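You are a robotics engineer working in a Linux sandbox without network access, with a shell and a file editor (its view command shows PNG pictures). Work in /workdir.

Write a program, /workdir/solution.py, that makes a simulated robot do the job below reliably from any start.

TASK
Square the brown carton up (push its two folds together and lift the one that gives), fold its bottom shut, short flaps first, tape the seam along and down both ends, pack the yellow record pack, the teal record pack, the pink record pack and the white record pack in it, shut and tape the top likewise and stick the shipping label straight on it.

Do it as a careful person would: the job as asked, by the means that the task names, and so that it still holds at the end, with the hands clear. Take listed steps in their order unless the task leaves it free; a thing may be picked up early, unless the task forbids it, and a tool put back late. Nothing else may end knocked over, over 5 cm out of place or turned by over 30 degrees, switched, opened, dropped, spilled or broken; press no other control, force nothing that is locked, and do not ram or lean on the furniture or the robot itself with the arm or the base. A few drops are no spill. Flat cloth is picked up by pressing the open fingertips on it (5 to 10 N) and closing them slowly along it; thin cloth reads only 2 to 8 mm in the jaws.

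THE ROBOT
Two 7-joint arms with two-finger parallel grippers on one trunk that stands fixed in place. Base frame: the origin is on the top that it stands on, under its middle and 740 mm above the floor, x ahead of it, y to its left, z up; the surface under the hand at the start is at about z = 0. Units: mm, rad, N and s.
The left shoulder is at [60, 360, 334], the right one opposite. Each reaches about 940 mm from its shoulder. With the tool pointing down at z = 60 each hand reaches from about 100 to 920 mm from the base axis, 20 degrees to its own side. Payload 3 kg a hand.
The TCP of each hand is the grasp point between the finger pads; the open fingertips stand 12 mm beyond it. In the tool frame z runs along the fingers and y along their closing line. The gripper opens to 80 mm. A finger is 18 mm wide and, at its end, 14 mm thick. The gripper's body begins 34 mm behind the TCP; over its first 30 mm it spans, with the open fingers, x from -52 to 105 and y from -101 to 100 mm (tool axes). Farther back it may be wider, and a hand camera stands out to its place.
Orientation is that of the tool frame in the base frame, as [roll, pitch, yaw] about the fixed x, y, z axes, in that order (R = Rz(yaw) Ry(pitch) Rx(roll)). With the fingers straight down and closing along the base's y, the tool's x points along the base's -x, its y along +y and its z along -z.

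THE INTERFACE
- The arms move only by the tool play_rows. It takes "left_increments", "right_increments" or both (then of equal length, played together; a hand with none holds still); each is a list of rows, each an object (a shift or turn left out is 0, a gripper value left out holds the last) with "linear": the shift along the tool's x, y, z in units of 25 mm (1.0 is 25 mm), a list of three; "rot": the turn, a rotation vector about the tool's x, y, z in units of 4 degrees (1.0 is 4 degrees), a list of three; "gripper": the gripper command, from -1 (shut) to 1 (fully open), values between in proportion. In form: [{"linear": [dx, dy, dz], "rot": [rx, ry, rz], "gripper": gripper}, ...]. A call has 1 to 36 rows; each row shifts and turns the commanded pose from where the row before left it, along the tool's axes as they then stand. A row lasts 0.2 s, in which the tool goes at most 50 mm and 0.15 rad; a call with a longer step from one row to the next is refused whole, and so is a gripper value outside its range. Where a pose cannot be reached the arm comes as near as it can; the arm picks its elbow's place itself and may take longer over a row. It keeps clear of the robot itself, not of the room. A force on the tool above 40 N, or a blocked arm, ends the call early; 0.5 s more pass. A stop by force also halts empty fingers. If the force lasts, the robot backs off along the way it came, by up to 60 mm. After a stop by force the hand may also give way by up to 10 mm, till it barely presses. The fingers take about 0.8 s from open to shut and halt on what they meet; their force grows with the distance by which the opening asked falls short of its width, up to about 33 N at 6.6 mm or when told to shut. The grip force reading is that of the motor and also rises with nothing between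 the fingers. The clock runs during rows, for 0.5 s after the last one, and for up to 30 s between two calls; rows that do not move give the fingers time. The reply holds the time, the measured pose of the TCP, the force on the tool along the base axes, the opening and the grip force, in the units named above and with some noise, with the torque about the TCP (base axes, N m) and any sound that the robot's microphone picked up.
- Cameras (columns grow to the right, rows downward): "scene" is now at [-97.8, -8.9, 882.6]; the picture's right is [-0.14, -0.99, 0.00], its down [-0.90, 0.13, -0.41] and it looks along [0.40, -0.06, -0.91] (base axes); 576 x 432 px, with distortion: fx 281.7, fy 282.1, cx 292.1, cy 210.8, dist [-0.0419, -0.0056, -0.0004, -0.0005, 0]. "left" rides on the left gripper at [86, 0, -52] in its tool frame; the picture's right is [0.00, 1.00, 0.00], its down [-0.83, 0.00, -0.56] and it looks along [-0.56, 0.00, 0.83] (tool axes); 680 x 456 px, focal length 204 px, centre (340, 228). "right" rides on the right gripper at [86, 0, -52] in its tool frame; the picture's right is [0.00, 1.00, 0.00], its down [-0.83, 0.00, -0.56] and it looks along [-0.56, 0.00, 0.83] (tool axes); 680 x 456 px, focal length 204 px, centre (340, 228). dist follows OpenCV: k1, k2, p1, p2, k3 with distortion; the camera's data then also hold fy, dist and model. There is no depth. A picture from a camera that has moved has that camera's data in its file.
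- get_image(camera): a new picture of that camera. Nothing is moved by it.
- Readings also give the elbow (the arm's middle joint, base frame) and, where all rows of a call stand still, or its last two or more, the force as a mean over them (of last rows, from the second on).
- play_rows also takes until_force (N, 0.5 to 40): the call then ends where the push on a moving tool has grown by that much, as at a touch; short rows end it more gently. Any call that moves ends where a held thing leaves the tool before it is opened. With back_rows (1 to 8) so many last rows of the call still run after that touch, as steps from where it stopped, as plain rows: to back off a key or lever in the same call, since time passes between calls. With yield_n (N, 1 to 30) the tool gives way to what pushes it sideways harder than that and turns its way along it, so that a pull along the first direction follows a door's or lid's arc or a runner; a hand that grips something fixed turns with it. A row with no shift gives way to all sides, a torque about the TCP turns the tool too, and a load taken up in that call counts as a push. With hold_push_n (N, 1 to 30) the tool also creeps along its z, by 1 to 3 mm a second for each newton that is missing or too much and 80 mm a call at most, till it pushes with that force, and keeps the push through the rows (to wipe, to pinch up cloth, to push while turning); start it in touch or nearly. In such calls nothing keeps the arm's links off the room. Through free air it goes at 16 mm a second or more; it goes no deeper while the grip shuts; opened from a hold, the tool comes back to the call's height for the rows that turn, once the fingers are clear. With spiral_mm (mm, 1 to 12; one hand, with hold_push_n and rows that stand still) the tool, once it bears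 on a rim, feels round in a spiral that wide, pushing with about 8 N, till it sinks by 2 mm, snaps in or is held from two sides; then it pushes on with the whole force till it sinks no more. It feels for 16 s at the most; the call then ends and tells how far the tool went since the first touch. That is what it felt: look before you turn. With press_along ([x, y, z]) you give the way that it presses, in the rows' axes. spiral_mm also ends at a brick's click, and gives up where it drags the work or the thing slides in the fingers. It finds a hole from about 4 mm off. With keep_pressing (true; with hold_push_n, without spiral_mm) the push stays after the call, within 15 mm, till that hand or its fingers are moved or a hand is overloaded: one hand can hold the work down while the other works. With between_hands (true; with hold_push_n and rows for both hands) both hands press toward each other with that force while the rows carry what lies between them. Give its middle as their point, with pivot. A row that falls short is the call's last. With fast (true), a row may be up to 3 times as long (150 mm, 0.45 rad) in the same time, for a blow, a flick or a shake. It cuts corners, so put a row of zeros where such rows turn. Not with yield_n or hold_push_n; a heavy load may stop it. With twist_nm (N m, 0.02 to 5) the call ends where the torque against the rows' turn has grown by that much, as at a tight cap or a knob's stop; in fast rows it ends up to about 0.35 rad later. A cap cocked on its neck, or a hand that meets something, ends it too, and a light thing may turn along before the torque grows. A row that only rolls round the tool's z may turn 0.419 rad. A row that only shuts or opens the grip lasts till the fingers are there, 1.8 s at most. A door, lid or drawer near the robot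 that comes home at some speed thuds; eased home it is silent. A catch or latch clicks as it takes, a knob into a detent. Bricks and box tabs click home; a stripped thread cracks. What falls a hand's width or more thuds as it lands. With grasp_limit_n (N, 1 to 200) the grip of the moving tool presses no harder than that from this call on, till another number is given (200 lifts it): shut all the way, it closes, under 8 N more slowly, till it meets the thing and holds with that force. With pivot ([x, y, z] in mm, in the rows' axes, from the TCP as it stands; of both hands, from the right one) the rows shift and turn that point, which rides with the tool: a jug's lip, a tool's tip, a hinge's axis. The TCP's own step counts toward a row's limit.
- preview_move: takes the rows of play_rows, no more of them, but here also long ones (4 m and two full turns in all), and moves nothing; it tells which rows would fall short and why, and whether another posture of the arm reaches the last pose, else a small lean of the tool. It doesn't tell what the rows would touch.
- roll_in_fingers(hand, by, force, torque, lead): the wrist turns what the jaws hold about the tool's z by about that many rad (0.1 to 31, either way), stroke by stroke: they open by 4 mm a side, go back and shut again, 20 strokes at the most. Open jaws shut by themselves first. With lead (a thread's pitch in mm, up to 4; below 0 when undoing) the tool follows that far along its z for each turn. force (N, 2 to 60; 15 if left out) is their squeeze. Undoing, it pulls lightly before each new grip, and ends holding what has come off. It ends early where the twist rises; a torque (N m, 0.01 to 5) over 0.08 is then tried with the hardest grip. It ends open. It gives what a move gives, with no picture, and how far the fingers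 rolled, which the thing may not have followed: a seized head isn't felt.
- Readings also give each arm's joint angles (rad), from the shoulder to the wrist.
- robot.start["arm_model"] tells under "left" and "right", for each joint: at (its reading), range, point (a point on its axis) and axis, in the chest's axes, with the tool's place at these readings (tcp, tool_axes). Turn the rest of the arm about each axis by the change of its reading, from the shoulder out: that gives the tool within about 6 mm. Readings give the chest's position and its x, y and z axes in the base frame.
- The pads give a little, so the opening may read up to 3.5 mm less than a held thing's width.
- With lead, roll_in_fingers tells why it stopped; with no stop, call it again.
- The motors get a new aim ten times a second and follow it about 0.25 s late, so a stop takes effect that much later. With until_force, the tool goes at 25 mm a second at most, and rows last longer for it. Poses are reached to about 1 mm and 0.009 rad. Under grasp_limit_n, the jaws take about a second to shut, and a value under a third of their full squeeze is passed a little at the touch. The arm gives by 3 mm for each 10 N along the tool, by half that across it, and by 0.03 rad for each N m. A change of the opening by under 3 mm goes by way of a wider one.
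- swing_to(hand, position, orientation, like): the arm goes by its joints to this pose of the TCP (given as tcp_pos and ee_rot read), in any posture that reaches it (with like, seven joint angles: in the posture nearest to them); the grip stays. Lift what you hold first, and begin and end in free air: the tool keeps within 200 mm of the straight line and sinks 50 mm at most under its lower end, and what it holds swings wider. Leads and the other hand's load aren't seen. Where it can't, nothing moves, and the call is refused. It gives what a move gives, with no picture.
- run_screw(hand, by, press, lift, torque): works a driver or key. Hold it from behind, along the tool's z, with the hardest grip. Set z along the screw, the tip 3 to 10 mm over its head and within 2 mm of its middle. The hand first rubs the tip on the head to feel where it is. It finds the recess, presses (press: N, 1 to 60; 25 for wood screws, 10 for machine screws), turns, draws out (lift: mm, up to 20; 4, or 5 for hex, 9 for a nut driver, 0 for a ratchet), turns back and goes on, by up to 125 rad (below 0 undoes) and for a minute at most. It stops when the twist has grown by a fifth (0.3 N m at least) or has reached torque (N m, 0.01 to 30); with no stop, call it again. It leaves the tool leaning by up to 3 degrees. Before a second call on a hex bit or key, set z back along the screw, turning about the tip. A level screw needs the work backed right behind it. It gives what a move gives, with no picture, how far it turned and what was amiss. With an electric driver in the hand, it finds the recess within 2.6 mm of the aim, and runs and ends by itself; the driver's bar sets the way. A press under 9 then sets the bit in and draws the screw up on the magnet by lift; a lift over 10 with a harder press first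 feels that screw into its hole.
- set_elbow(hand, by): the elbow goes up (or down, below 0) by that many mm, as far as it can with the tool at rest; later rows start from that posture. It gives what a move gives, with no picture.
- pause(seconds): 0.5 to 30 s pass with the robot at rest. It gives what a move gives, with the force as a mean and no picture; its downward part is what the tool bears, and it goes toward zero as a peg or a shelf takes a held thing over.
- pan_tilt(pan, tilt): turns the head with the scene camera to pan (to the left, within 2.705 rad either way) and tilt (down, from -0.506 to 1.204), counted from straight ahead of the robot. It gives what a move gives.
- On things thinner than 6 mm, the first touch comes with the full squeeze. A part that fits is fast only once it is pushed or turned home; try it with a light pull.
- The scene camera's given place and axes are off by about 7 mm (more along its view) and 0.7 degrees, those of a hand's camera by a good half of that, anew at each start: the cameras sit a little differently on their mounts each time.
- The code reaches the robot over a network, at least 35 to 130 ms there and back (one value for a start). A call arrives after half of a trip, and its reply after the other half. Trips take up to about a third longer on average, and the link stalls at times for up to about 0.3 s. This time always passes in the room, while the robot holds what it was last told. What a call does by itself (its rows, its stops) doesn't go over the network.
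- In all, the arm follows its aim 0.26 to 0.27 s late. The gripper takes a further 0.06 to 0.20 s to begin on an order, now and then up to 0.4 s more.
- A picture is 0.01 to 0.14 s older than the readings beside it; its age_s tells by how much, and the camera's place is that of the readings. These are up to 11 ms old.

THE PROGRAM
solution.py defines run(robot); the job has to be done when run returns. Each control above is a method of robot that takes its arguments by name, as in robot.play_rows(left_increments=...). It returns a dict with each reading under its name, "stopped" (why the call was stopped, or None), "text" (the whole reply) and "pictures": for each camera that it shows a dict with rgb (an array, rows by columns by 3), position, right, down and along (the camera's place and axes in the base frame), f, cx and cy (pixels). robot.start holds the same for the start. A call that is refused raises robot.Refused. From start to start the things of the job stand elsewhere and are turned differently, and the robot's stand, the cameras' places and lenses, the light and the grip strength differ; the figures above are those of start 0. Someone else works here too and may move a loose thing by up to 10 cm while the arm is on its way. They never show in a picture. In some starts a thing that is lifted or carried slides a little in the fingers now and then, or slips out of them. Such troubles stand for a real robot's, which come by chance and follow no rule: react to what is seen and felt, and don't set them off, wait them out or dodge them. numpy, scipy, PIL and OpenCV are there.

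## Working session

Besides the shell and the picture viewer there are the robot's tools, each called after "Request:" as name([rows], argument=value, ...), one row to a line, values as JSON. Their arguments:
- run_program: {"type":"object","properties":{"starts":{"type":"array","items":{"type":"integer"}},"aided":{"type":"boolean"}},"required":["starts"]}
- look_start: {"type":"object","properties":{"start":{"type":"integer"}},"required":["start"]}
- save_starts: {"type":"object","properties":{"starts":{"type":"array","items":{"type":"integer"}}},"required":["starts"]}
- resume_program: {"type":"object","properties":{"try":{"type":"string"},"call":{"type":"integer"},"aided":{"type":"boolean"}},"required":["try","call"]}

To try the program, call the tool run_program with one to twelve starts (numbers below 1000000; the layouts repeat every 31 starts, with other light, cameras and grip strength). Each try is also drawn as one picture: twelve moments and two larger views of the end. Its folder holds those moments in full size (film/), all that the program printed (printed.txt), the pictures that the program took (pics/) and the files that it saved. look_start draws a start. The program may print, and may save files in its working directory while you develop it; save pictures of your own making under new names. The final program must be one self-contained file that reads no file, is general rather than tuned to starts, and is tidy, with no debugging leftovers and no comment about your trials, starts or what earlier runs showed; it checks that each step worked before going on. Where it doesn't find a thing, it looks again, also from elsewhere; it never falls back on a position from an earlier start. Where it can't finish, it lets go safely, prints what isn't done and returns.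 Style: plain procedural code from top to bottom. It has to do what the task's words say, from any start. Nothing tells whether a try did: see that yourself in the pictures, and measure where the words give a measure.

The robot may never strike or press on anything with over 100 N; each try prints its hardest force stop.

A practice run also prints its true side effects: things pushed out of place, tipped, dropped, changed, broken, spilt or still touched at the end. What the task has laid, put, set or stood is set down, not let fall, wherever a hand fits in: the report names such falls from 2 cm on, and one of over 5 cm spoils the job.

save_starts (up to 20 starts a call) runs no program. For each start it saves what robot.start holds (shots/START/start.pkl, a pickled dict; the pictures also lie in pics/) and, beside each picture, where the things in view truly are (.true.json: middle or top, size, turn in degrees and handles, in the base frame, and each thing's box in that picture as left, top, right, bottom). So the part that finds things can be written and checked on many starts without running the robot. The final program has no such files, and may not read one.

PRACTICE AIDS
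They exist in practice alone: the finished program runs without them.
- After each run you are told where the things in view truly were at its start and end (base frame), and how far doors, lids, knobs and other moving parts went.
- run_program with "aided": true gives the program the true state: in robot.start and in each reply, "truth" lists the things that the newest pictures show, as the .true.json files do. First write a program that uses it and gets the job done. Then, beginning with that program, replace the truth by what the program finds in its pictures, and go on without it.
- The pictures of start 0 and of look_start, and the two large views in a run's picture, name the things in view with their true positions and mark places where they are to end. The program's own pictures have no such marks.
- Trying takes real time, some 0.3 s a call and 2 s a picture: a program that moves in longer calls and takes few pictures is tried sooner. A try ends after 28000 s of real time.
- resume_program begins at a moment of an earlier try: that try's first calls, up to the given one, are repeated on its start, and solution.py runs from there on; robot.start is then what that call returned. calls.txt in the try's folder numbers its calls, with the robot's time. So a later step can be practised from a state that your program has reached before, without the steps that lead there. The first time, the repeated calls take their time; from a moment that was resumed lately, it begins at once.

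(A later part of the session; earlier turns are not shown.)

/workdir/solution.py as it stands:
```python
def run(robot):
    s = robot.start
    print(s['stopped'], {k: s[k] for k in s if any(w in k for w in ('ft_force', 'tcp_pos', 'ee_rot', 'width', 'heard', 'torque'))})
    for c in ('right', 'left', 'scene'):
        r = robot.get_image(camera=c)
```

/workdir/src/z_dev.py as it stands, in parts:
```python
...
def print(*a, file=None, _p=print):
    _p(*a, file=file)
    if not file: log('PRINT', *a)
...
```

Request:
resume_program(try="101_start335", call=284)

```text
start 335: the program ran to its end; ended at 557 s after 3 calls; force stops 0; side effects: ds carton front bottom is still touched; ds gun is still touched; picture: runs/106_start335/film.png
truly, at the start (base frame, mm): yellow record pack middle [139.0, 155.0, 92.0], turned -88.0 degrees; brown carton inside top [117.0, -90.0, 94.0], turned -90.0 degrees; teal record pack middle [219.0, 159.0, 92.0], turned -91.0 degrees; pink record pack middle [299.0, 155.0, 92.0], turned -90.0 degrees; white record pack middle [379.0, 159.0, 92.0], turned -92.0 degrees; shipping label middle [324.0, -470.0, 75.0], turned -90.0 degrees; leaflet middle [540.0, -180.0, 133.0], turned -90.0 degrees; brown carton back top flap middle [363.0, -270.0, 12.0], turned to 0.0 degrees (shut 90.0, open 0.0); label feeder middle [350.0, -470.0, 38.0], turned -90.0 degrees; brown carton front top flap middle [363.0, -90.0, 2.0], turned to 0.0 degrees (shut 90.0, open 0.0); brown carton left top flap middle [359.0, -75.0, 9.0], turned to 0.0 degrees (shut 90.0, open 0.0); brown carton back wall middle [214.0, -270.0, 12.0], turned to 178.0 degrees (shut 90.0, open 0.0)
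truly, at the end (base frame, mm): brown carton middle [218.0, 59.0, 194.0], turned -92.0 degrees; yellow record pack middle [518.0, -526.0, 92.0], turned 90.0 degrees; brown carton inside top [310.0, 57.0, 291.0], turned -92.0 degrees; teal record pack middle [397.0, -751.0, 92.0], turned 90.0 degrees; pink record pack middle [457.0, -750.0, 92.0], turned 90.0 degrees; white record pack middle [518.0, -749.0, 92.0], turned -90.0 degrees; shipping label middle [324.0, -470.0, 75.0], turned -90.0 degrees; brown carton front bottom flap middle [264.0, 58.0, 297.0], turned to 90.0 degrees (shut 90.0, open 0.0); red tape gun middle [295.0, -201.0, 339.0], turned 86.0 degrees; brown carton right bottom flap middle [308.0, -5.0, 293.0], turned to 89.7 degrees (shut 90.0, open 0.0); brown carton back bottom flap middle [356.0, 54.0, 297.0], turned to 89.8 degrees (shut 90.0, open 0.0); brown carton right wall middle [307.0, -51.0, 194.0], turned to 89.6 degrees (shut 90.0, open 0.0); brown carton front top flap middle [221.0, 59.0, 45.0], turned to 3.0 degrees (shut 90.0, open 0.0); brown carton right top flap middle [307.0, -51.0, 49.0], turned to -0.0 degrees (shut 90.0, open 0.0); leaflet middle [540.0, -180.0, 133.0], turned -90.0 degrees; label feeder middle [350.0, -470.0, 38.0], turned -90.0 degrees
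truly, parts that move: brown carton back top flap turns from 90 (shut) to 0 (open) degrees: 0 at the start, 0 to 0 on the way, 0 at the end; brown carton front top flap turns from 90 (shut) to 0 (open) degrees: 0 at the start, 0 to 3 on the way, 3 at the end; brown carton left top flap turns from 90 (shut) to 0 (open) degrees: 0 at the start, 0 to 0 on the way, 0 at the end; brown carton back wall turns from 90 (shut) to 0 (open) degrees: 178 at the start, 178 to 178 on the way, 178 at the end; brown carton front bottom flap turns from 90 (shut) to 0 (open) degrees: 90 at the start, 90 to 90 on the way, 90 at the end; brown carton right bottom flap turns from 90 (shut) to 0 (open) degrees: 89.7 at the start, 89.7 to 89.7 on the way, 89.7 at the end; brown carton back bottom flap turns from 90 (shut) to 0 (open) degrees: 90 at the start, 89.8 to 90 on the way, 89.8 at the end; brown carton right wall turns from 90 (shut) to 0 (open) degrees: 89.6 at the start, 89.6 to 89.6 on the way, 89.6 at the end
None {'left_tcp_pos': [226.1, 59.4, 312.5], 'left_ee_rot': [-3.14, 0.285, 3.098], 'left_ft_force': [-1.5, 9.0, 25.1], 'left_wrist_torque': [0.22, 0.14, 0.78], 'left_width': 80.1, 'right_tcp_pos': [298.2, -243.7, 325.7], 'right_ee_rot': [-1.62, 0.063, 0.95], 'right_ft_force': [-0.2, -16.3, -3.6], 'right_wrist_torque': [-0.87, -0.03, -0.02], 'right_width': 21.7}
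```

```bash
cd /workdir; cp dev/old/solution_101.py solution.py; ls runs | grep -E "start(35[1-9]|36[0-9])$"
```

```text
(no output)
```

Request:
run_program(starts=[351,352,353,354,355,356,357,358,359,360,361,362])

```text
start 351: the program ran to its end; ended at 1283 s after 641 calls; force stops 0; side effects: none; picture: runs/107_start351/film.png
truly, at the start (base frame, mm): brown carton middle [235.0, -134.0, 2.0], turned -92.0 degrees; yellow record pack middle [110.0, 154.0, 92.0], turned -97.0 degrees; brown carton inside top [138.0, -131.0, 94.0], turned -92.0 degrees; teal record pack middle [173.0, 174.0, 92.0], turned -89.0 degrees; pink record pack middle [325.0, 153.0, 92.0], turned -91.0 degrees; white record pack middle [417.0, 177.0, 92.0], turned -80.0 degrees; shipping label middle [391.0, -492.0, 75.0], turned -75.0 degrees; leaflet middle [539.0, -156.0, 133.0], turned -91.0 degrees; label feeder middle [416.0, -485.0, 38.0], turned -75.0 degrees; brown carton back top flap middle [378.0, -319.0, 12.0], turned to 0.0 degrees (shut 90.0, open 0.0); brown carton front top flap middle [384.0, -139.0, 2.0], turned to 0.0 degrees (shut 90.0, open 0.0); brown carton left top flap middle [380.0, -124.0, 9.0], turned to 0.0 degrees (shut 90.0, open 0.0)
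truly, at the end (base frame, mm): brown carton middle [409.0, 58.0, 105.0], turned -89.0 degrees; shipping label middle [366.0, 57.0, 210.0], turned 1.0 degrees; guide pillar middle [129.0, -1100.0, 53.0], turned 90.0 degrees; guide pillar middle [129.0, -1160.0, 53.0], turned 90.0 degrees; centre pin middle [129.0, -1220.0, 42.0], turned 90.0 degrees; setting board middle [104.0, -1200.0, 17.0], turned -90.0 degrees; red tape gun middle [163.0, -579.0, 29.0], turned 14.0 degrees
truly, parts that move: brown carton back top flap turns from 90 (shut) to 0 (open) degrees: 0 at the start, -129.2 to 90.3 on the way, 89.7 at the end; brown carton front top flap turns from 90 (shut) to 0 (open) degrees: 0 at the start, -128.7 to 90.3 on the way, 90 at the end; brown carton left top flap turns from 90 (shut) to 0 (open) degrees: 0 at the start, 0 to 91.3 on the way, 89.7 at the end; brown carton back wall turns from 90 (shut) to 0 (open) degrees: 178 at the start, 46.8 to 178 on the way, 90.2 at the end; brown carton left wall turns from 90 (shut) to 0 (open) degrees: 2 at the start, 2 to 133.2 on the way, 89.8 at the end; brown carton left bottom flap turns from 90 (shut) to 0 (open) degrees: 0 at the start, 0 to 94.3 on the way, 89.7 at the end; brown carton front bottom flap turns from 90 (shut) to 0 (open) degrees: 0 at the start, 0 to 90 on the way, 90 at the end; brown carton back bottom flap turns from 90 (shut) to 0 (open) degrees: 0 at the start, 0 to 90 on the way, 89.9 at the end

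start 352: the program ran to its end; ended at 1240 s after 634 calls; force stops 0; side effects: none; picture: runs/107_start352/film.png
truly, at the start (base frame, mm): yellow record pack middle [151.0, 152.0, 92.0], turned -97.0 degrees; brown carton inside top [108.0, -155.0, 94.0], turned -85.0 degrees; teal record pack middle [233.0, 105.0, 92.0], turned -87.0 degrees; pink record pack middle [306.0, 82.0, 92.0], turned -102.0 degrees; white record pack middle [431.0, 109.0, 92.0], turned -98.0 degrees; shipping label middle [271.0, -495.0, 75.0], turned -98.0 degrees; leaflet middle [531.0, -243.0, 133.0], turned -88.0 degrees; brown carton back top flap middle [370.0, -310.0, 12.0], turned to 0.0 degrees (shut 90.0, open 0.0); label feeder middle [297.0, -498.0, 38.0], turned -98.0 degrees; brown carton front top flap middle [353.0, -131.0, 2.0], turned to 0.0 degrees (shut 90.0, open 0.0); brown carton back wall middle [222.0, -324.0, 12.0], turned to 178.0 degrees (shut 90.0, open 0.0); brown carton left top flap middle [347.0, -117.0, 9.0], turned to 0.0 degrees (shut 90.0, open 0.0)
truly, at the end (base frame, mm): brown carton middle [410.0, 63.0, 105.0], turned -88.0 degrees; shipping label middle [366.0, 65.0, 210.0], turned 2.0 degrees; guide pillar middle [129.0, -1150.0, 53.0], turned 90.0 degrees; red tape gun middle [174.0, -672.0, 29.0], turned 0.0 degrees; guide pillar middle [129.0, -1210.0, 53.0], turned 90.0 degrees
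truly, parts that move: brown carton back top flap turns from 90 (shut) to 0 (open) degrees: 0 at the start, -128.9 to 90.1 on the way, 89.5 at the end; brown carton front top flap turns from 90 (shut) to 0 (open) degrees: 0 at the start, -129.4 to 90.3 on the way, 89.9 at the end; brown carton back wall turns from 90 (shut) to 0 (open) degrees: 178 at the start, 45.6 to 178 on the way, 90.2 at the end; brown carton left top flap turns from 90 (shut) to 0 (open) degrees: 0 at the start, 0 to 90.4 on the way, 89.7 at the end; brown carton left wall turns from 90 (shut) to 0 (open) degrees: 2 at the start, 2 to 134.4 on the way, 89.8 at the end; brown carton left bottom flap turns from 90 (shut) to 0 (open) degrees: 0 at the start, 0 to 93.1 on the way, 89.7 at the end; brown carton front bottom flap turns from 90 (shut) to 0 (open) degrees: 0 at the start, 0 to 90 on the way, 90 at the end; brown carton back bottom flap turns from 90 (shut) to 0 (open) degrees: 0 at the start, 0 to 90.2 on the way, 89.9 at the end

start 353: the program ran to its end; ended at 1318 s after 658 calls; force stops 1, the hardest at 40 N; side effects: none; picture: runs/107_start353/film.png
truly, at the start (base frame, mm): brown carton middle [218.0, -87.0, 2.0], turned -92.0 degrees; yellow record pack middle [82.0, 162.0, 92.0], turned -92.0 degrees; brown carton inside top [121.0, -83.0, 94.0], turned -92.0 degrees; teal record pack middle [182.0, 184.0, 92.0], turned -88.0 degrees; pink record pack middle [289.0, 162.0, 92.0], turned -101.0 degrees; white record pack middle [401.0, 169.0, 92.0], turned -82.0 degrees; shipping label middle [290.0, -450.0, 75.0], turned -84.0 degrees; leaflet middle [522.0, -262.0, 133.0], turned -91.0 degrees; brown carton back top flap middle [360.0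, -273.0, 12.0], turned to 0.0 degrees (shut 90.0, open 0.0); label feeder middle [316.0, -447.0, 38.0], turned -84.0 degrees
truly, at the end (base frame, mm): brown carton middle [409.0, 68.0, 105.0], turned -85.0 degrees; shipping label middle [365.0, 65.0, 210.0], turned 7.0 degrees; guide pillar middle [129.0, -1100.0, 53.0], turned 90.0 degrees; guide pillar middle [129.0, -1160.0, 53.0], turned 90.0 degrees; red tape gun middle [203.0, -645.0, 29.0], turned -2.0 degrees; centre pin middle [129.0, -1220.0, 42.0], turned 90.0 degrees; setting board middle [104.0, -1200.0, 17.0], turned -90.0 degrees
truly, parts that move: brown carton back top flap turns from 90 (shut) to 0 (open) degrees: 0 at the start, -128.3 to 90 on the way, 89.5 at the end; brown carton left top flap turns from 90 (shut) to 0 (open) degrees: 0 at the start, 0 to 90.5 on the way, 89.7 at the end; brown carton front top flap turns from 90 (shut) to 0 (open) degrees: 0 at the start, -129.5 to 90.3 on the way, 89.9 at the end; brown carton back wall turns from 90 (shut) to 0 (open) degrees: 178 at the start, 45.4 to 178 on the way, 90.2 at the end; brown carton left wall turns from 90 (shut) to 0 (open) degrees: 2 at the start, 2 to 134.6 on the way, 89.8 at the end; brown carton left bottom flap turns from 90 (shut) to 0 (open) degrees: 0 at the start, 0 to 93 on the way, 89.7 at the end; brown carton back bottom flap turns from 90 (shut) to 0 (open) degrees: 0 at the start, 0 to 90.3 on the way, 89.9 at the end; brown carton right wall turns from 90 (shut) to 0 (open) degrees: 2 at the start, 2 to 134.6 on the way, 89.8 at the end
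Trouble in squaring the carton up: stopped in row 10 (left hand): the force on the tool passed its limit at 40 N (the readings are from after the stop); the commanded pose is now the measured one

start 354: the program ran to its end; ended at 1225 s after 629 calls; force stops 0; side effects: none; picture: runs/107_start354/film.png
truly, at the start (base frame, mm): brown carton middle [210.0, -48.0, 2.0], turned -105.0 degrees; yellow record pack middle [126.0, 170.0, 92.0], turned -70.0 degrees; brown carton inside top [116.0, -23.0, 94.0], turned -105.0 degrees; teal record pack middle [216.0, 235.0, 92.0], turned -102.0 degrees; pink record pack middle [312.0, 220.0, 92.0], turned -95.0 degrees; white record pack middle [404.0, 241.0, 92.0], turned -80.0 degrees; shipping label middle [415.0, -424.0, 75.0], turned -106.0 degrees; leaflet middle [548.0, -107.0, 133.0], turned -90.0 degrees; brown carton left top flap middle [354.0, -71.0, 9.0], turned to 0.0 degrees (shut 90.0, open 0.0); brown carton front top flap middle [354.0, -86.0, 2.0], turned to 0.0 degrees (shut 90.0, open 0.0); brown carton back top flap middle [307.0, -260.0, 12.0], turned to 0.0 degrees (shut 90.0, open 0.0); brown carton left wall middle [214.0, -34.0, 9.0], turned to 2.0 degrees (shut 90.0, open 0.0); label feeder middle [440.0, -431.0, 38.0], turned -106.0 degrees; brown carton back wall middle [164.0, -222.0, 12.0], turned to 178.0 degrees (shut 90.0, open 0.0)
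truly, at the end (base frame, mm): brown carton middle [407.0, 50.0, 105.0], turned -91.0 degrees; shipping label middle [362.0, 52.0, 210.0], turned -2.0 degrees; guide pillar middle [129.0, -1050.0, 53.0], turned 90.0 degrees; guide pillar middle [129.0, -1110.0, 53.0], turned 90.0 degrees; centre pin middle [129.0, -1170.0, 42.0], turned 90.0 degrees; setting board middle [104.0, -1150.0, 17.0], turned -90.0 degrees; nickel stamper middle [299.0, -1160.0, 51.0], turned 90.0 degrees; red tape gun middle [226.0, -593.0, 29.0], turned 0.0 degrees; stamper stand middle [299.0, -1160.0, 26.0], turned 90.0 degrees
truly, parts that move: brown carton left top flap turns from 90 (shut) to 0 (open) degrees: 0 at the start, 0 to 90.5 on the way, 89.7 at the end; brown carton front top flap turns from 90 (shut) to 0 (open) degrees: 0 at the start, -128.4 to 90.3 on the way, 90 at the end; brown carton back top flap turns from 90 (shut) to 0 (open) degrees: 0 at the start, -130.1 to 90.3 on the way, 89.7 at the end; brown carton left wall turns from 90 (shut) to 0 (open) degrees: 2 at the start, 2 to 133.7 on the way, 89.8 at the end; brown carton back wall turns from 90 (shut) to 0 (open) degrees: 178 at the start, 46.3 to 178 on the way, 90.2 at the end; brown carton back bottom flap turns from 90 (shut) to 0 (open) degrees: 0 at the start, -1.5 to 90 on the way, 89.9 at the end; brown carton left bottom flap turns from 90 (shut) to 0 (open) degrees: 0 at the start, 0 to 94.1 on the way, 89.7 at the end; brown carton right top flap turns from 90 (shut) to 0 (open) degrees: -0 at the start, -0 to 90.4 on the way, 89.7 at the end

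start 355: the program ran to its end; ended at 1213 s after 626 calls; force stops 1, the hardest at 40 N; side effects: none; picture: runs/107_start355/film.png
truly, at the start (base frame, mm): yellow record pack middle [107.0, 128.0, 92.0], turned -63.0 degrees; brown carton inside top [108.0, -85.0, 94.0], turned -101.0 degrees; teal record pack middle [213.0, 179.0, 92.0], turned -95.0 degrees; pink record pack middle [305.0, 201.0, 92.0], turned -86.0 degrees; white record pack middle [423.0, 179.0, 92.0], turned -83.0 degrees; shipping label middle [359.0, -489.0, 75.0], turned -81.0 degrees; leaflet middle [542.0, -182.0, 133.0], turned -91.0 degrees; brown carton left top flap middle [349.0, -117.0, 9.0], turned to 0.0 degrees (shut 90.0, open 0.0)
truly, at the end (base frame, mm): brown carton middle [411.0, 62.0, 105.0], turned -88.0 degrees; shipping label middle [367.0, 64.0, 210.0], turned 2.0 degrees; guide pillar middle [129.0, -1100.0, 53.0], turned 90.0 degrees; guide pillar middle [129.0, -1160.0, 53.0], turned 90.0 degrees; centre pin middle [129.0, -1220.0, 42.0], turned 90.0 degrees; setting board middle [104.0, -1200.0, 17.0], turned -90.0 degrees
truly, parts that move: brown carton left top flap turns from 90 (shut) to 0 (open) degrees: 0 at the start, 0 to 90.1 on the way, 89.7 at the end; brown carton back top flap turns from 90 (shut) to 0 (open) degrees: 0 at the start, -128 to 90.2 on the way, 89.7 at the end; brown carton front top flap turns from 90 (shut) to 0 (open) degrees: 0 at the start, -129 to 90.3 on the way, 90 at the end; brown carton left wall turns from 90 (shut) to 0 (open) degrees: 2 at the start, 2 to 133.1 on the way, 89.8 at the end; brown carton back wall turns from 90 (shut) to 0 (open) degrees: 178 at the start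, 46.9 to 178 on the way, 90.2 at the end; brown carton left bottom flap turns from 90 (shut) to 0 (open) degrees: 0 at the start, 0 to 92.5 on the way, 89.7 at the end; brown carton front bottom flap turns from 90 (shut) to 0 (open) degrees: 0 at the start, -1.5 to 90.1 on the way, 90 at the end; brown carton right top flap turns from 90 (shut) to 0 (open) degrees: -0 at the start, -0 to 90.4 on the way, 89.7 at the end

start 356: the program ran to its end; ended at 1320 s after 663 calls; force stops 0; side effects: none; picture: runs/107_start356/film.png
truly, at the start (base frame, mm): yellow record pack middle [124.0, 167.0, 92.0], turned -89.0 degrees; brown carton inside top [70.0, -128.0, 94.0], turned -89.0 degrees; teal record pack middle [227.0, 192.0, 92.0], turned -101.0 degrees; pink record pack middle [303.0, 196.0, 92.0], turned -93.0 degrees; white record pack middle [418.0, 179.0, 92.0], turned -106.0 degrees; shipping label middle [371.0, -508.0, 75.0], turned -75.0 degrees; leaflet middle [543.0, -182.0, 133.0], turned -91.0 degrees; brown carton back top flap middle [319.0, -303.0, 12.0], turned to 0.0 degrees (shut 90.0, open 0.0); brown carton left top flap middle [311.0, -108.0, 9.0], turned to 0.0 degrees (shut 90.0, open 0.0); brown carton front top flap middle [315.0, -123.0, 2.0], turned to 0.0 degrees (shut 90.0, open 0.0); label feeder middle [396.0, -501.0, 38.0], turned -75.0 degrees
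truly, at the end (base frame, mm): brown carton middle [406.0, 68.0, 105.0], turned -86.0 degrees; shipping label middle [362.0, 66.0, 210.0], turned 6.0 degrees; guide pillar middle [129.0, -1100.0, 53.0], turned 90.0 degrees; guide pillar middle [129.0, -1160.0, 53.0], turned 90.0 degrees; red tape gun middle [136.0, -605.0, 29.0], turned -20.0 degrees; centre pin middle [129.0, -1220.0, 42.0], turned 90.0 degrees; setting board middle [104.0, -1200.0, 17.0], turned -90.0 degrees
truly, parts that move: brown carton back top flap turns from 90 (shut) to 0 (open) degrees: 0 at the start, -129.1 to 90.3 on the way, 89.8 at the end; brown carton left top flap turns from 90 (shut) to 0 (open) degrees: 0 at the start, 0 to 91.5 on the way, 89.7 at the end; brown carton front top flap turns from 90 (shut) to 0 (open) degrees: 0 at the start, -128.6 to 90.3 on the way, 90 at the end; brown carton left wall turns from 90 (shut) to 0 (open) degrees: 2 at the start, 2 to 133.7 on the way, 89.8 at the end; brown carton back wall turns from 90 (shut) to 0 (open) degrees: 178 at the start, 46.3 to 178 on the way, 90.2 at the end; brown carton right top flap turns from 90 (shut) to 0 (open) degrees: -0 at the start, -0 to 91.3 on the way, 89.7 at the end; brown carton right wall turns from 90 (shut) to 0 (open) degrees: 2 at the start, 2 to 133.7 on the way, 89.8 at the end; brown carton back bottom flap turns from 90 (shut) to 0 (open) degrees: 0 at the start, 0 to 90.2 on the way, 89.9 at the end

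start 357: the program ran to its end; ended at 1245 s after 629 calls; force stops 0; side effects: none; picture: runs/107_start357/film.png
truly, at the start (base frame, mm): yellow record pack middle [118.0, 153.0, 92.0], turned -67.0 degrees; brown carton inside top [88.0, -73.0, 94.0], turned -91.0 degrees; teal record pack middle [233.0, 209.0, 92.0], turned -88.0 degrees; pink record pack middle [312.0, 190.0, 92.0], turned -84.0 degrees; white record pack middle [403.0, 190.0, 92.0], turned -107.0 degrees; shipping label middle [259.0, -462.0, 75.0], turned -69.0 degrees; leaflet middle [537.0, -216.0, 133.0], turned -88.0 degrees
truly, at the end (base frame, mm): brown carton middle [413.0, 67.0, 105.0], turned -86.0 degrees; shipping label middle [369.0, 65.0, 210.0], turned 4.0 degrees; guide pillar middle [129.0, -1100.0, 53.0], turned 90.0 degrees; guide pillar middle [129.0, -1160.0, 53.0], turned 90.0 degrees; centre pin middle [129.0, -1220.0, 42.0], turned 90.0 degrees; setting board middle [104.0, -1200.0, 17.0], turned -90.0 degrees; red tape gun middle [253.0, -613.0, 29.0], turned 1.0 degrees
truly, parts that move: brown carton back top flap turns from 90 (shut) to 0 (open) degrees: 0 at the start, -129.3 to 90.2 on the way, 89.7 at the end; brown carton left top flap turns from 90 (shut) to 0 (open) degrees: 0 at the start, 0 to 91.3 on the way, 89.7 at the end; brown carton front top flap turns from 90 (shut) to 0 (open) degrees: 0 at the start, -129.5 to 90.3 on the way, 90 at the end; brown carton back wall turns from 90 (shut) to 0 (open) degrees: 178 at the start, 46.7 to 178 on the way, 90.2 at the end; brown carton left wall turns from 90 (shut) to 0 (open) degrees: 2 at the start, 2 to 133.3 on the way, 89.8 at the end; brown carton back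 bottom flap turns from 90 (shut) to 0 (open) degrees: 0 at the start, -1.5 to 90.3 on the way, 90 at the end; brown carton left bottom flap turns from 90 (shut) to 0 (open) degrees: 0 at the start, 0 to 93.3 on the way, 89.7 at the end; brown carton right top flap turns from 90 (shut) to 0 (open) degrees: -0 at the start, -0 to 91.2 on the way, 89.7 at the end

start 358: the program ran to its end; ended at 1293 s after 684 calls; force stops 0; side effects: none; picture: runs/107_start358/film.png
truly, at the start (base frame, mm): yellow record pack middle [132.0, 170.0, 92.0], turned -100.0 degrees; brown carton inside top [94.0, -104.0, 94.0], turned -79.0 degrees; teal record pack middle [248.0, 198.0, 92.0], turned -90.0 degrees; pink record pack middle [311.0, 177.0, 92.0], turned -97.0 degrees; white record pack middle [415.0, 134.0, 92.0], turned -121.0 degrees; shipping label middle [373.0, -508.0, 75.0], turned -90.0 degrees; leaflet middle [535.0, -206.0, 133.0], turned -93.0 degrees; brown carton back top flap middle [370.0, -234.0, 12.0], turned to -0.1 degrees (shut 90.0, open 0.0); label feeder middle [399.0, -508.0, 38.0], turned -90.0 degrees
truly, at the end (base frame, mm): brown carton middle [410.0, 63.0, 105.0], turned -87.0 degrees; shipping label middle [366.0, 63.0, 210.0], turned 2.0 degrees; guide pillar middle [129.0, -1100.0, 53.0], turned 90.0 degrees; guide pillar middle [129.0, -1160.0, 53.0], turned 90.0 degrees; red tape gun middle [150.0, -647.0, 29.0], turned -8.0 degrees; centre pin middle [129.0, -1220.0, 42.0], turned 90.0 degrees; setting board middle [104.0, -1200.0, 17.0], turned -90.0 degrees
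truly, parts that move: brown carton back top flap turns from 90 (shut) to 0 (open) degrees: -0.1 at the start, -127.8 to 90.2 on the way, 89.7 at the end; brown carton left top flap turns from 90 (shut) to 0 (open) degrees: 0 at the start, 0 to 90.6 on the way, 89.7 at the end; brown carton front top flap turns from 90 (shut) to 0 (open) degrees: 0 at the start, -128.7 to 90.3 on the way, 90 at the end; brown carton back wall turns from 90 (shut) to 0 (open) degrees: 178 at the start, 46.3 to 178 on the way, 90.2 at the end; brown carton left wall turns from 90 (shut) to 0 (open) degrees: 2 at the start, 2 to 133.7 on the way, 89.8 at the end; brown carton back bottom flap turns from 90 (shut) to 0 (open) degrees: 0 at the start, 0 to 90.1 on the way, 89.9 at the end; brown carton left bottom flap turns from 90 (shut) to 0 (open) degrees: 0 at the start, 0 to 93.4 on the way, 89.7 at the end; brown carton front bottom flap turns from 90 (shut) to 0 (open) degrees: 0 at the start, 0 to 90 on the way, 89.9 at the end
Trouble in squaring the carton up: the flat carton does not follow the hand

start 359: the program ran to its end; ended at 1282 s after 642 calls; force stops 0; side effects: none; picture: runs/107_start359/film.png
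truly, at the start (base frame, mm): yellow record pack middle [97.0, 125.0, 92.0], turned -77.0 degrees; brown carton inside top [133.0, -103.0, 94.0], turned -110.0 degrees; teal record pack middle [217.0, 153.0, 92.0], turned -112.0 degrees; pink record pack middle [307.0, 151.0, 92.0], turned -93.0 degrees; white record pack middle [423.0, 157.0, 92.0], turned -84.0 degrees; shipping label middle [362.0, -468.0, 75.0], turned -93.0 degrees; leaflet middle [539.0, -162.0, 133.0], turned -90.0 degrees; label feeder middle [388.0, -470.0, 38.0], turned -93.0 degrees; brown carton back top flap middle [305.0, -355.0, 12.0], turned to 0.0 degrees (shut 90.0, open 0.0); brown carton front top flap middle [365.0, -186.0, 2.0], turned to 0.0 degrees (shut 90.0, open 0.0); brown carton left top flap middle [367.0, -170.0, 9.0], turned to 0.0 degrees (shut 90.0, open 0.0)
truly, at the end (base frame, mm): brown carton middle [415.0, 66.0, 105.0], turned -88.0 degrees; shipping label middle [372.0, 66.0, 210.0], turned 2.0 degrees; guide pillar middle [129.0, -1100.0, 53.0], turned 90.0 degrees; guide pillar middle [129.0, -1160.0, 53.0], turned 90.0 degrees; centre pin middle [129.0, -1220.0, 42.0], turned 90.0 degrees; setting board middle [104.0, -1200.0, 17.0], turned -90.0 degrees
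truly, parts that move: brown carton back top flap turns from 90 (shut) to 0 (open) degrees: 0 at the start, -128.3 to 90.3 on the way, 89.7 at the end; brown carton front top flap turns from 90 (shut) to 0 (open) degrees: 0 at the start, -128.7 to 90.2 on the way, 90 at the end; brown carton left top flap turns from 90 (shut) to 0 (open) degrees: 0 at the start, 0 to 90.1 on the way, 89.7 at the end; brown carton back wall turns from 90 (shut) to 0 (open) degrees: 178 at the start, 46.5 to 178 on the way, 90.2 at the end; brown carton left wall turns from 90 (shut) to 0 (open) degrees: 2 at the start, 2 to 133.5 on the way, 89.8 at the end; brown carton left bottom flap turns from 90 (shut) to 0 (open) degrees: 0 at the start, 0 to 93.9 on the way, 89.7 at the end; brown carton front bottom flap turns from 90 (shut) to 0 (open) degrees: 0 at the start, 0 to 90.2 on the way, 89.9 at the end; brown carton right top flap turns from 90 (shut) to 0 (open) degrees: -0 at the start, -0 to 90 on the way, 89.7 at the end

start 360: the program ran to its end; ended at 1248 s after 640 calls; force stops 0; side effects: none; picture: runs/107_start360/film.png
truly, at the start (base frame, mm): yellow record pack middle [141.0, 177.0, 92.0], turned -109.0 degrees; brown carton inside top [104.0, -69.0, 94.0], turned -93.0 degrees; teal record pack middle [241.0, 152.0, 92.0], turned -94.0 degrees; pink record pack middle [315.0, 176.0, 92.0], turned -87.0 degrees; white record pack middle [408.0, 140.0, 92.0], turned -79.0 degrees; shipping label middle [363.0, -510.0, 75.0], turned -93.0 degrees; leaflet middle [526.0, -206.0, 133.0], turned -93.0 degrees; brown carton back top flap middle [341.0, -261.0, 12.0], turned to 0.0 degrees (shut 90.0, open 0.0); label feeder middle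 [389.0, -511.0, 38.0], turned -93.0 degrees; brown carton front top flap middle [350.0, -81.0, 2.0], turned to 0.0 degrees (shut 90.0, open 0.0); brown carton left top flap middle [347.0, -66.0, 9.0], turned to 0.0 degrees (shut 90.0, open 0.0)
truly, at the end (base frame, mm): brown carton middle [408.0, 63.0, 105.0], turned -88.0 degrees; shipping label middle [365.0, 65.0, 210.0], turned 2.0 degrees; guide pillar middle [129.0, -1100.0, 53.0], turned 90.0 degrees; guide pillar middle [129.0, -1160.0, 53.0], turned 90.0 degrees; centre pin middle [129.0, -1220.0, 42.0], turned 90.0 degrees; setting board middle [104.0, -1200.0, 17.0], turned -90.0 degrees
truly, parts that move: brown carton back top flap turns from 90 (shut) to 0 (open) degrees: 0 at the start, -129.4 to 90.3 on the way, 89.7 at the end; brown carton front top flap turns from 90 (shut) to 0 (open) degrees: 0 at the start, -128.2 to 90.3 on the way, 90 at the end; brown carton left top flap turns from 90 (shut) to 0 (open) degrees: 0 at the start, 0 to 91.9 on the way, 89.7 at the end; brown carton back wall turns from 90 (shut) to 0 (open) degrees: 178 at the start, 46.4 to 178 on the way, 90.2 at the end; brown carton left wall turns from 90 (shut) to 0 (open) degrees: 2 at the start, 2 to 133.6 on the way, 89.8 at the end; brown carton back bottom flap turns from 90 (shut) to 0 (open) degrees: 0 at the start, -1.5 to 90 on the way, 89.9 at the end; brown carton left bottom flap turns from 90 (shut) to 0 (open) degrees: 0 at the start, 0 to 93.9 on the way, 89.7 at the end; brown carton front bottom flap turns from 90 (shut) to 0 (open) degrees: 0 at the start, -1.5 to 90 on the way, 89.9 at the end

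start 361: the program ran to its end; ended at 1234 s after 627 calls; force stops 0; side effects: none; picture: runs/107_start361/film.png
truly, at the start (base frame, mm): yellow record pack middle [84.0, 123.0, 92.0], turned -96.0 degrees; brown carton inside top [115.0, -111.0, 94.0], turned -91.0 degrees; teal record pack middle [211.0, 142.0, 92.0], turned -86.0 degrees; pink record pack middle [305.0, 129.0, 92.0], turned -101.0 degrees; white record pack middle [408.0, 188.0, 92.0], turned -109.0 degrees; shipping label middle [412.0, -483.0, 75.0], turned -109.0 degrees; leaflet middle [533.0, -168.0, 133.0], turned -88.0 degrees; brown carton back top flap middle [359.0, -294.0, 12.0], turned to 0.0 degrees (shut 90.0, open 0.0); label feeder middle [437.0, -492.0, 38.0], turned -109.0 degrees; brown carton left top flap middle [357.0, -98.0, 9.0], turned to 0.0 degrees (shut 90.0, open 0.0); brown carton front top flap middle [361.0, -114.0, 2.0], turned to 0.0 degrees (shut 90.0, open 0.0)
truly, at the end (base frame, mm): brown carton middle [406.0, 64.0, 105.0], turned -87.0 degrees; shipping label middle [362.0, 65.0, 210.0], turned 4.0 degrees; guide pillar middle [129.0, -1100.0, 53.0], turned 90.0 degrees; guide pillar middle [129.0, -1160.0, 53.0], turned 90.0 degrees; centre pin middle [129.0, -1220.0, 42.0], turned 90.0 degrees; setting board middle [104.0, -1200.0, 17.0], turned -90.0 degrees
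truly, parts that move: brown carton back top flap turns from 90 (shut) to 0 (open) degrees: 0 at the start, -128.9 to 90.3 on the way, 89.7 at the end; brown carton left top flap turns from 90 (shut) to 0 (open) degrees: 0 at the start, 0 to 90.6 on the way, 89.7 at the end; brown carton front top flap turns from 90 (shut) to 0 (open) degrees: 0 at the start, -128.3 to 90.3 on the way, 90 at the end; brown carton back wall turns from 90 (shut) to 0 (open) degrees: 178 at the start, 45.9 to 178 on the way, 90.2 at the end; brown carton left wall turns from 90 (shut) to 0 (open) degrees: 2 at the start, 2 to 134.1 on the way, 89.8 at the end; brown carton left bottom flap turns from 90 (shut) to 0 (open) degrees: 0 at the start, 0 to 92.5 on the way, 89.7 at the end; brown carton front bottom flap turns from 90 (shut) to 0 (open) degrees: 0 at the start, -1.5 to 90 on the way, 89.9 at the end; brown carton back bottom flap turns from 90 (shut) to 0 (open) degrees: 0 at the start, -1.5 to 90 on the way, 89.9 at the end

start 362: the program ran to its end; ended at 1269 s after 633 calls; force stops 0; side effects: none; picture: runs/107_start362/film.png
truly, at the start (base frame, mm): yellow record pack middle [132.0, 146.0, 92.0], turned -76.0 degrees; brown carton inside top [90.0, -133.0, 94.0], turned -97.0 degrees; teal record pack middle [215.0, 135.0, 92.0], turned -85.0 degrees; pink record pack middle [285.0, 142.0, 92.0], turned -89.0 degrees; white record pack middle [406.0, 95.0, 92.0], turned -75.0 degrees; shipping label middle [369.0, -536.0, 75.0], turned -109.0 degrees; leaflet middle [523.0, -235.0, 133.0], turned -92.0 degrees; label feeder middle [394.0, -545.0, 38.0], turned -109.0 degrees; brown carton back top flap middle [311.0, -343.0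, 12.0], turned to 0.0 degrees (shut 90.0, open 0.0); brown carton front top flap middle [334.0, -164.0, 2.0], turned to 0.0 degrees (shut 90.0, open 0.0); brown carton left top flap middle [332.0, -149.0, 9.0], turned to 0.0 degrees (shut 90.0, open 0.0)
truly, at the end (base frame, mm): brown carton middle [406.0, 64.0, 105.0], turned -87.0 degrees; shipping label middle [365.0, 64.0, 210.0], turned 4.0 degrees; guide pillar middle [129.0, -1150.0, 53.0], turned 90.0 degrees; guide pillar middle [129.0, -1210.0, 53.0], turned 90.0 degrees; red tape gun middle [134.0, -569.0, 29.0], turned 1.0 degrees
truly, parts that move: brown carton back top flap turns from 90 (shut) to 0 (open) degrees: 0 at the start, -128.5 to 90.3 on the way, 89.5 at the end; brown carton front top flap turns from 90 (shut) to 0 (open) degrees: 0 at the start, -128.9 to 90.3 on the way, 90 at the end; brown carton left top flap turns from 90 (shut) to 0 (open) degrees: 0 at the start, 0 to 91 on the way, 89.7 at the end; brown carton back wall turns from 90 (shut) to 0 (open) degrees: 178 at the start, 46.9 to 178 on the way, 90.2 at the end; brown carton left wall turns from 90 (shut) to 0 (open) degrees: 2 at the start, 2 to 133.1 on the way, 89.8 at the end; brown carton left bottom flap turns from 90 (shut) to 0 (open) degrees: 0 at the start, 0 to 93.4 on the way, 89.7 at the end; brown carton front bottom flap turns from 90 (shut) to 0 (open) degrees: 0 at the start, -0.7 to 90 on the way, 89.9 at the end; brown carton right top flap turns from 90 (shut) to 0 (open) degrees: -0 at the start, -0 to 90.9 on the way, 89.7 at the end
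```

```bash
cd /workdir/dev && OMP_NUM_THREADS=1 python3 fin.py '107*'; echo
python3 - <<'E'
import cv2,numpy as np
I=[]
for s in range(351,363):
    a=cv2.imread('/workdir/runs/107_start%d/film.png'%s)[660:940,170:570].copy(); cv2.putText(a,str(s),(2,14),0,.5,(255,0,0),2); I.append(cv2.resize(a,None,fx=.8,fy=.8,interpolation=cv2.INTER_AREA))
cv2.imwrite('/tmp/m2.png',np.vstack([np.hstack(I[k:k+4]) for k in range(0,12,4)]))
E
```

```text
351 58 100% 62 60 100% 62 | 352 60 100% 62 56 100% 64 | 353 60 100% 64 54 100% 64 | 354 62 100% 62 54 100% 62 | 355 60 100% 62 54 100% 62 | 356 50 100% 68 68 100% 66 | 357 60 100% 64 56 100% 64 | 358 58 94% 56 54 94% 56 | 359 54 100% 60 64 100% 60 | 360 60 100% 54 56 100% 54 | 361 60 99% 60 56 100% 58 | 362 66 100% 54 56 100% 54 | 
```

View /tmp/m.png

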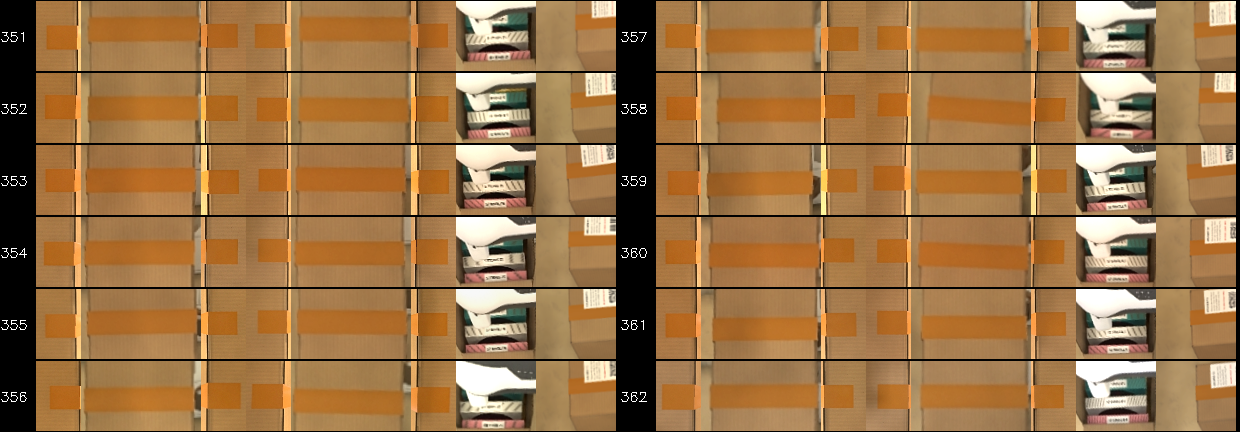

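View /tmp/m2.png

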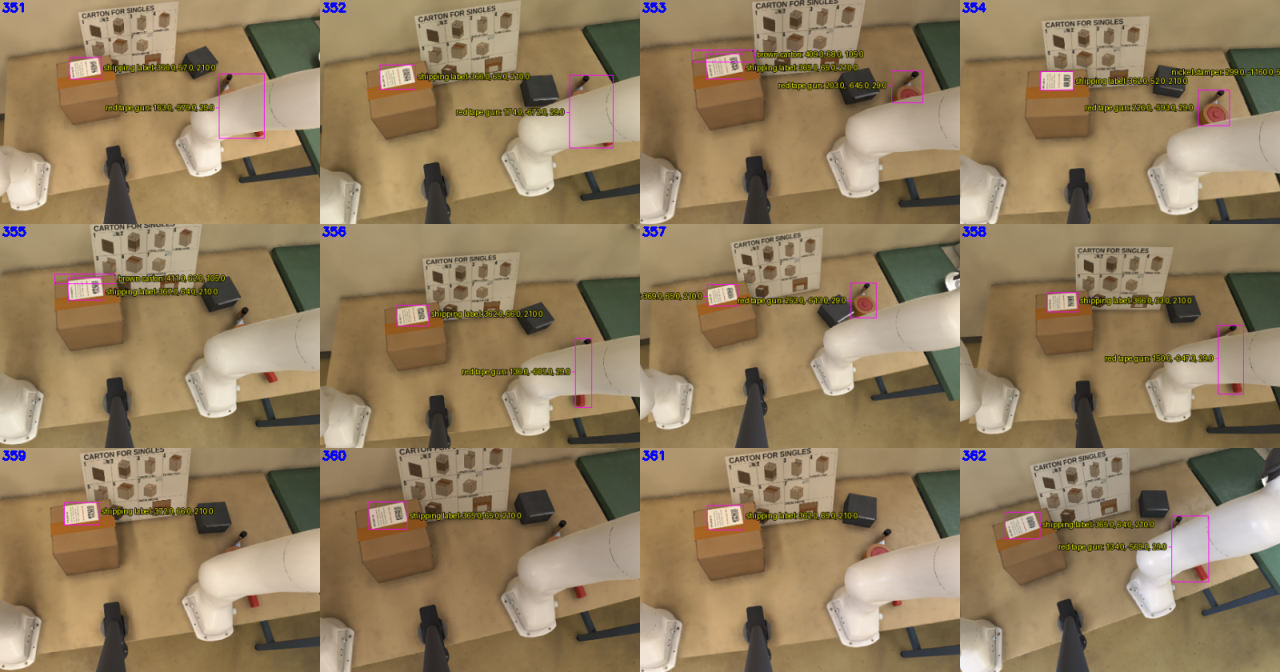

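```bash
cd /workdir; cmp solution.py runs/107_start362/solution.py && echo identical; grep -n "^import\|^from" solution.py; grep -n -i "open(\|imwrite\|imread\|np\.load\|np\.save\|pickle\|truth\|debug\|trial\|earlier run\|TODO\b" solution.py | grep -v "todo" ; grep -n "print(" solution.py; python3 -m pyflakes solution.py 2>&1 | head; python3 -c "import ast;ast.parse(open('solution.py').read());print('ok')"; cat runs/101_*/printed.txt runs/107_*/printed.txt
```

```text
identical
6:import re
7:from contextlib import suppress
8:from functools import lru_cache
10:import cv2
11:import numpy as np
12:from scipy.linalg import block_diag
13:from scipy.spatial.transform import Rotation
2248:        print('The label lies askew by %.0f degrees.' % askew)
2344:            print('Trouble in %s: %s' % (what, trouble))
2359:        print('Not done:', '; '.join(what for what, _, _ in todo))
python3.13: No module named pyflakes
ok
Trouble in laying the tape gun ready: it slipped out of the fingers
Trouble in shutting and taping the bottom: the roller does not bear on the carton
Trouble in putting the tape gun back: it slipped out of the fingers
Trouble in shutting and taping the top: it slipped out of the fingers
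Trouble in squaring the carton up: stopped in row 10 (left hand): the force on the tool passed its limit at 40 N (the readings are from after the stop); the commanded pose is now the measured one
Trouble in squaring the carton up: the flat carton does not follow the hand
```

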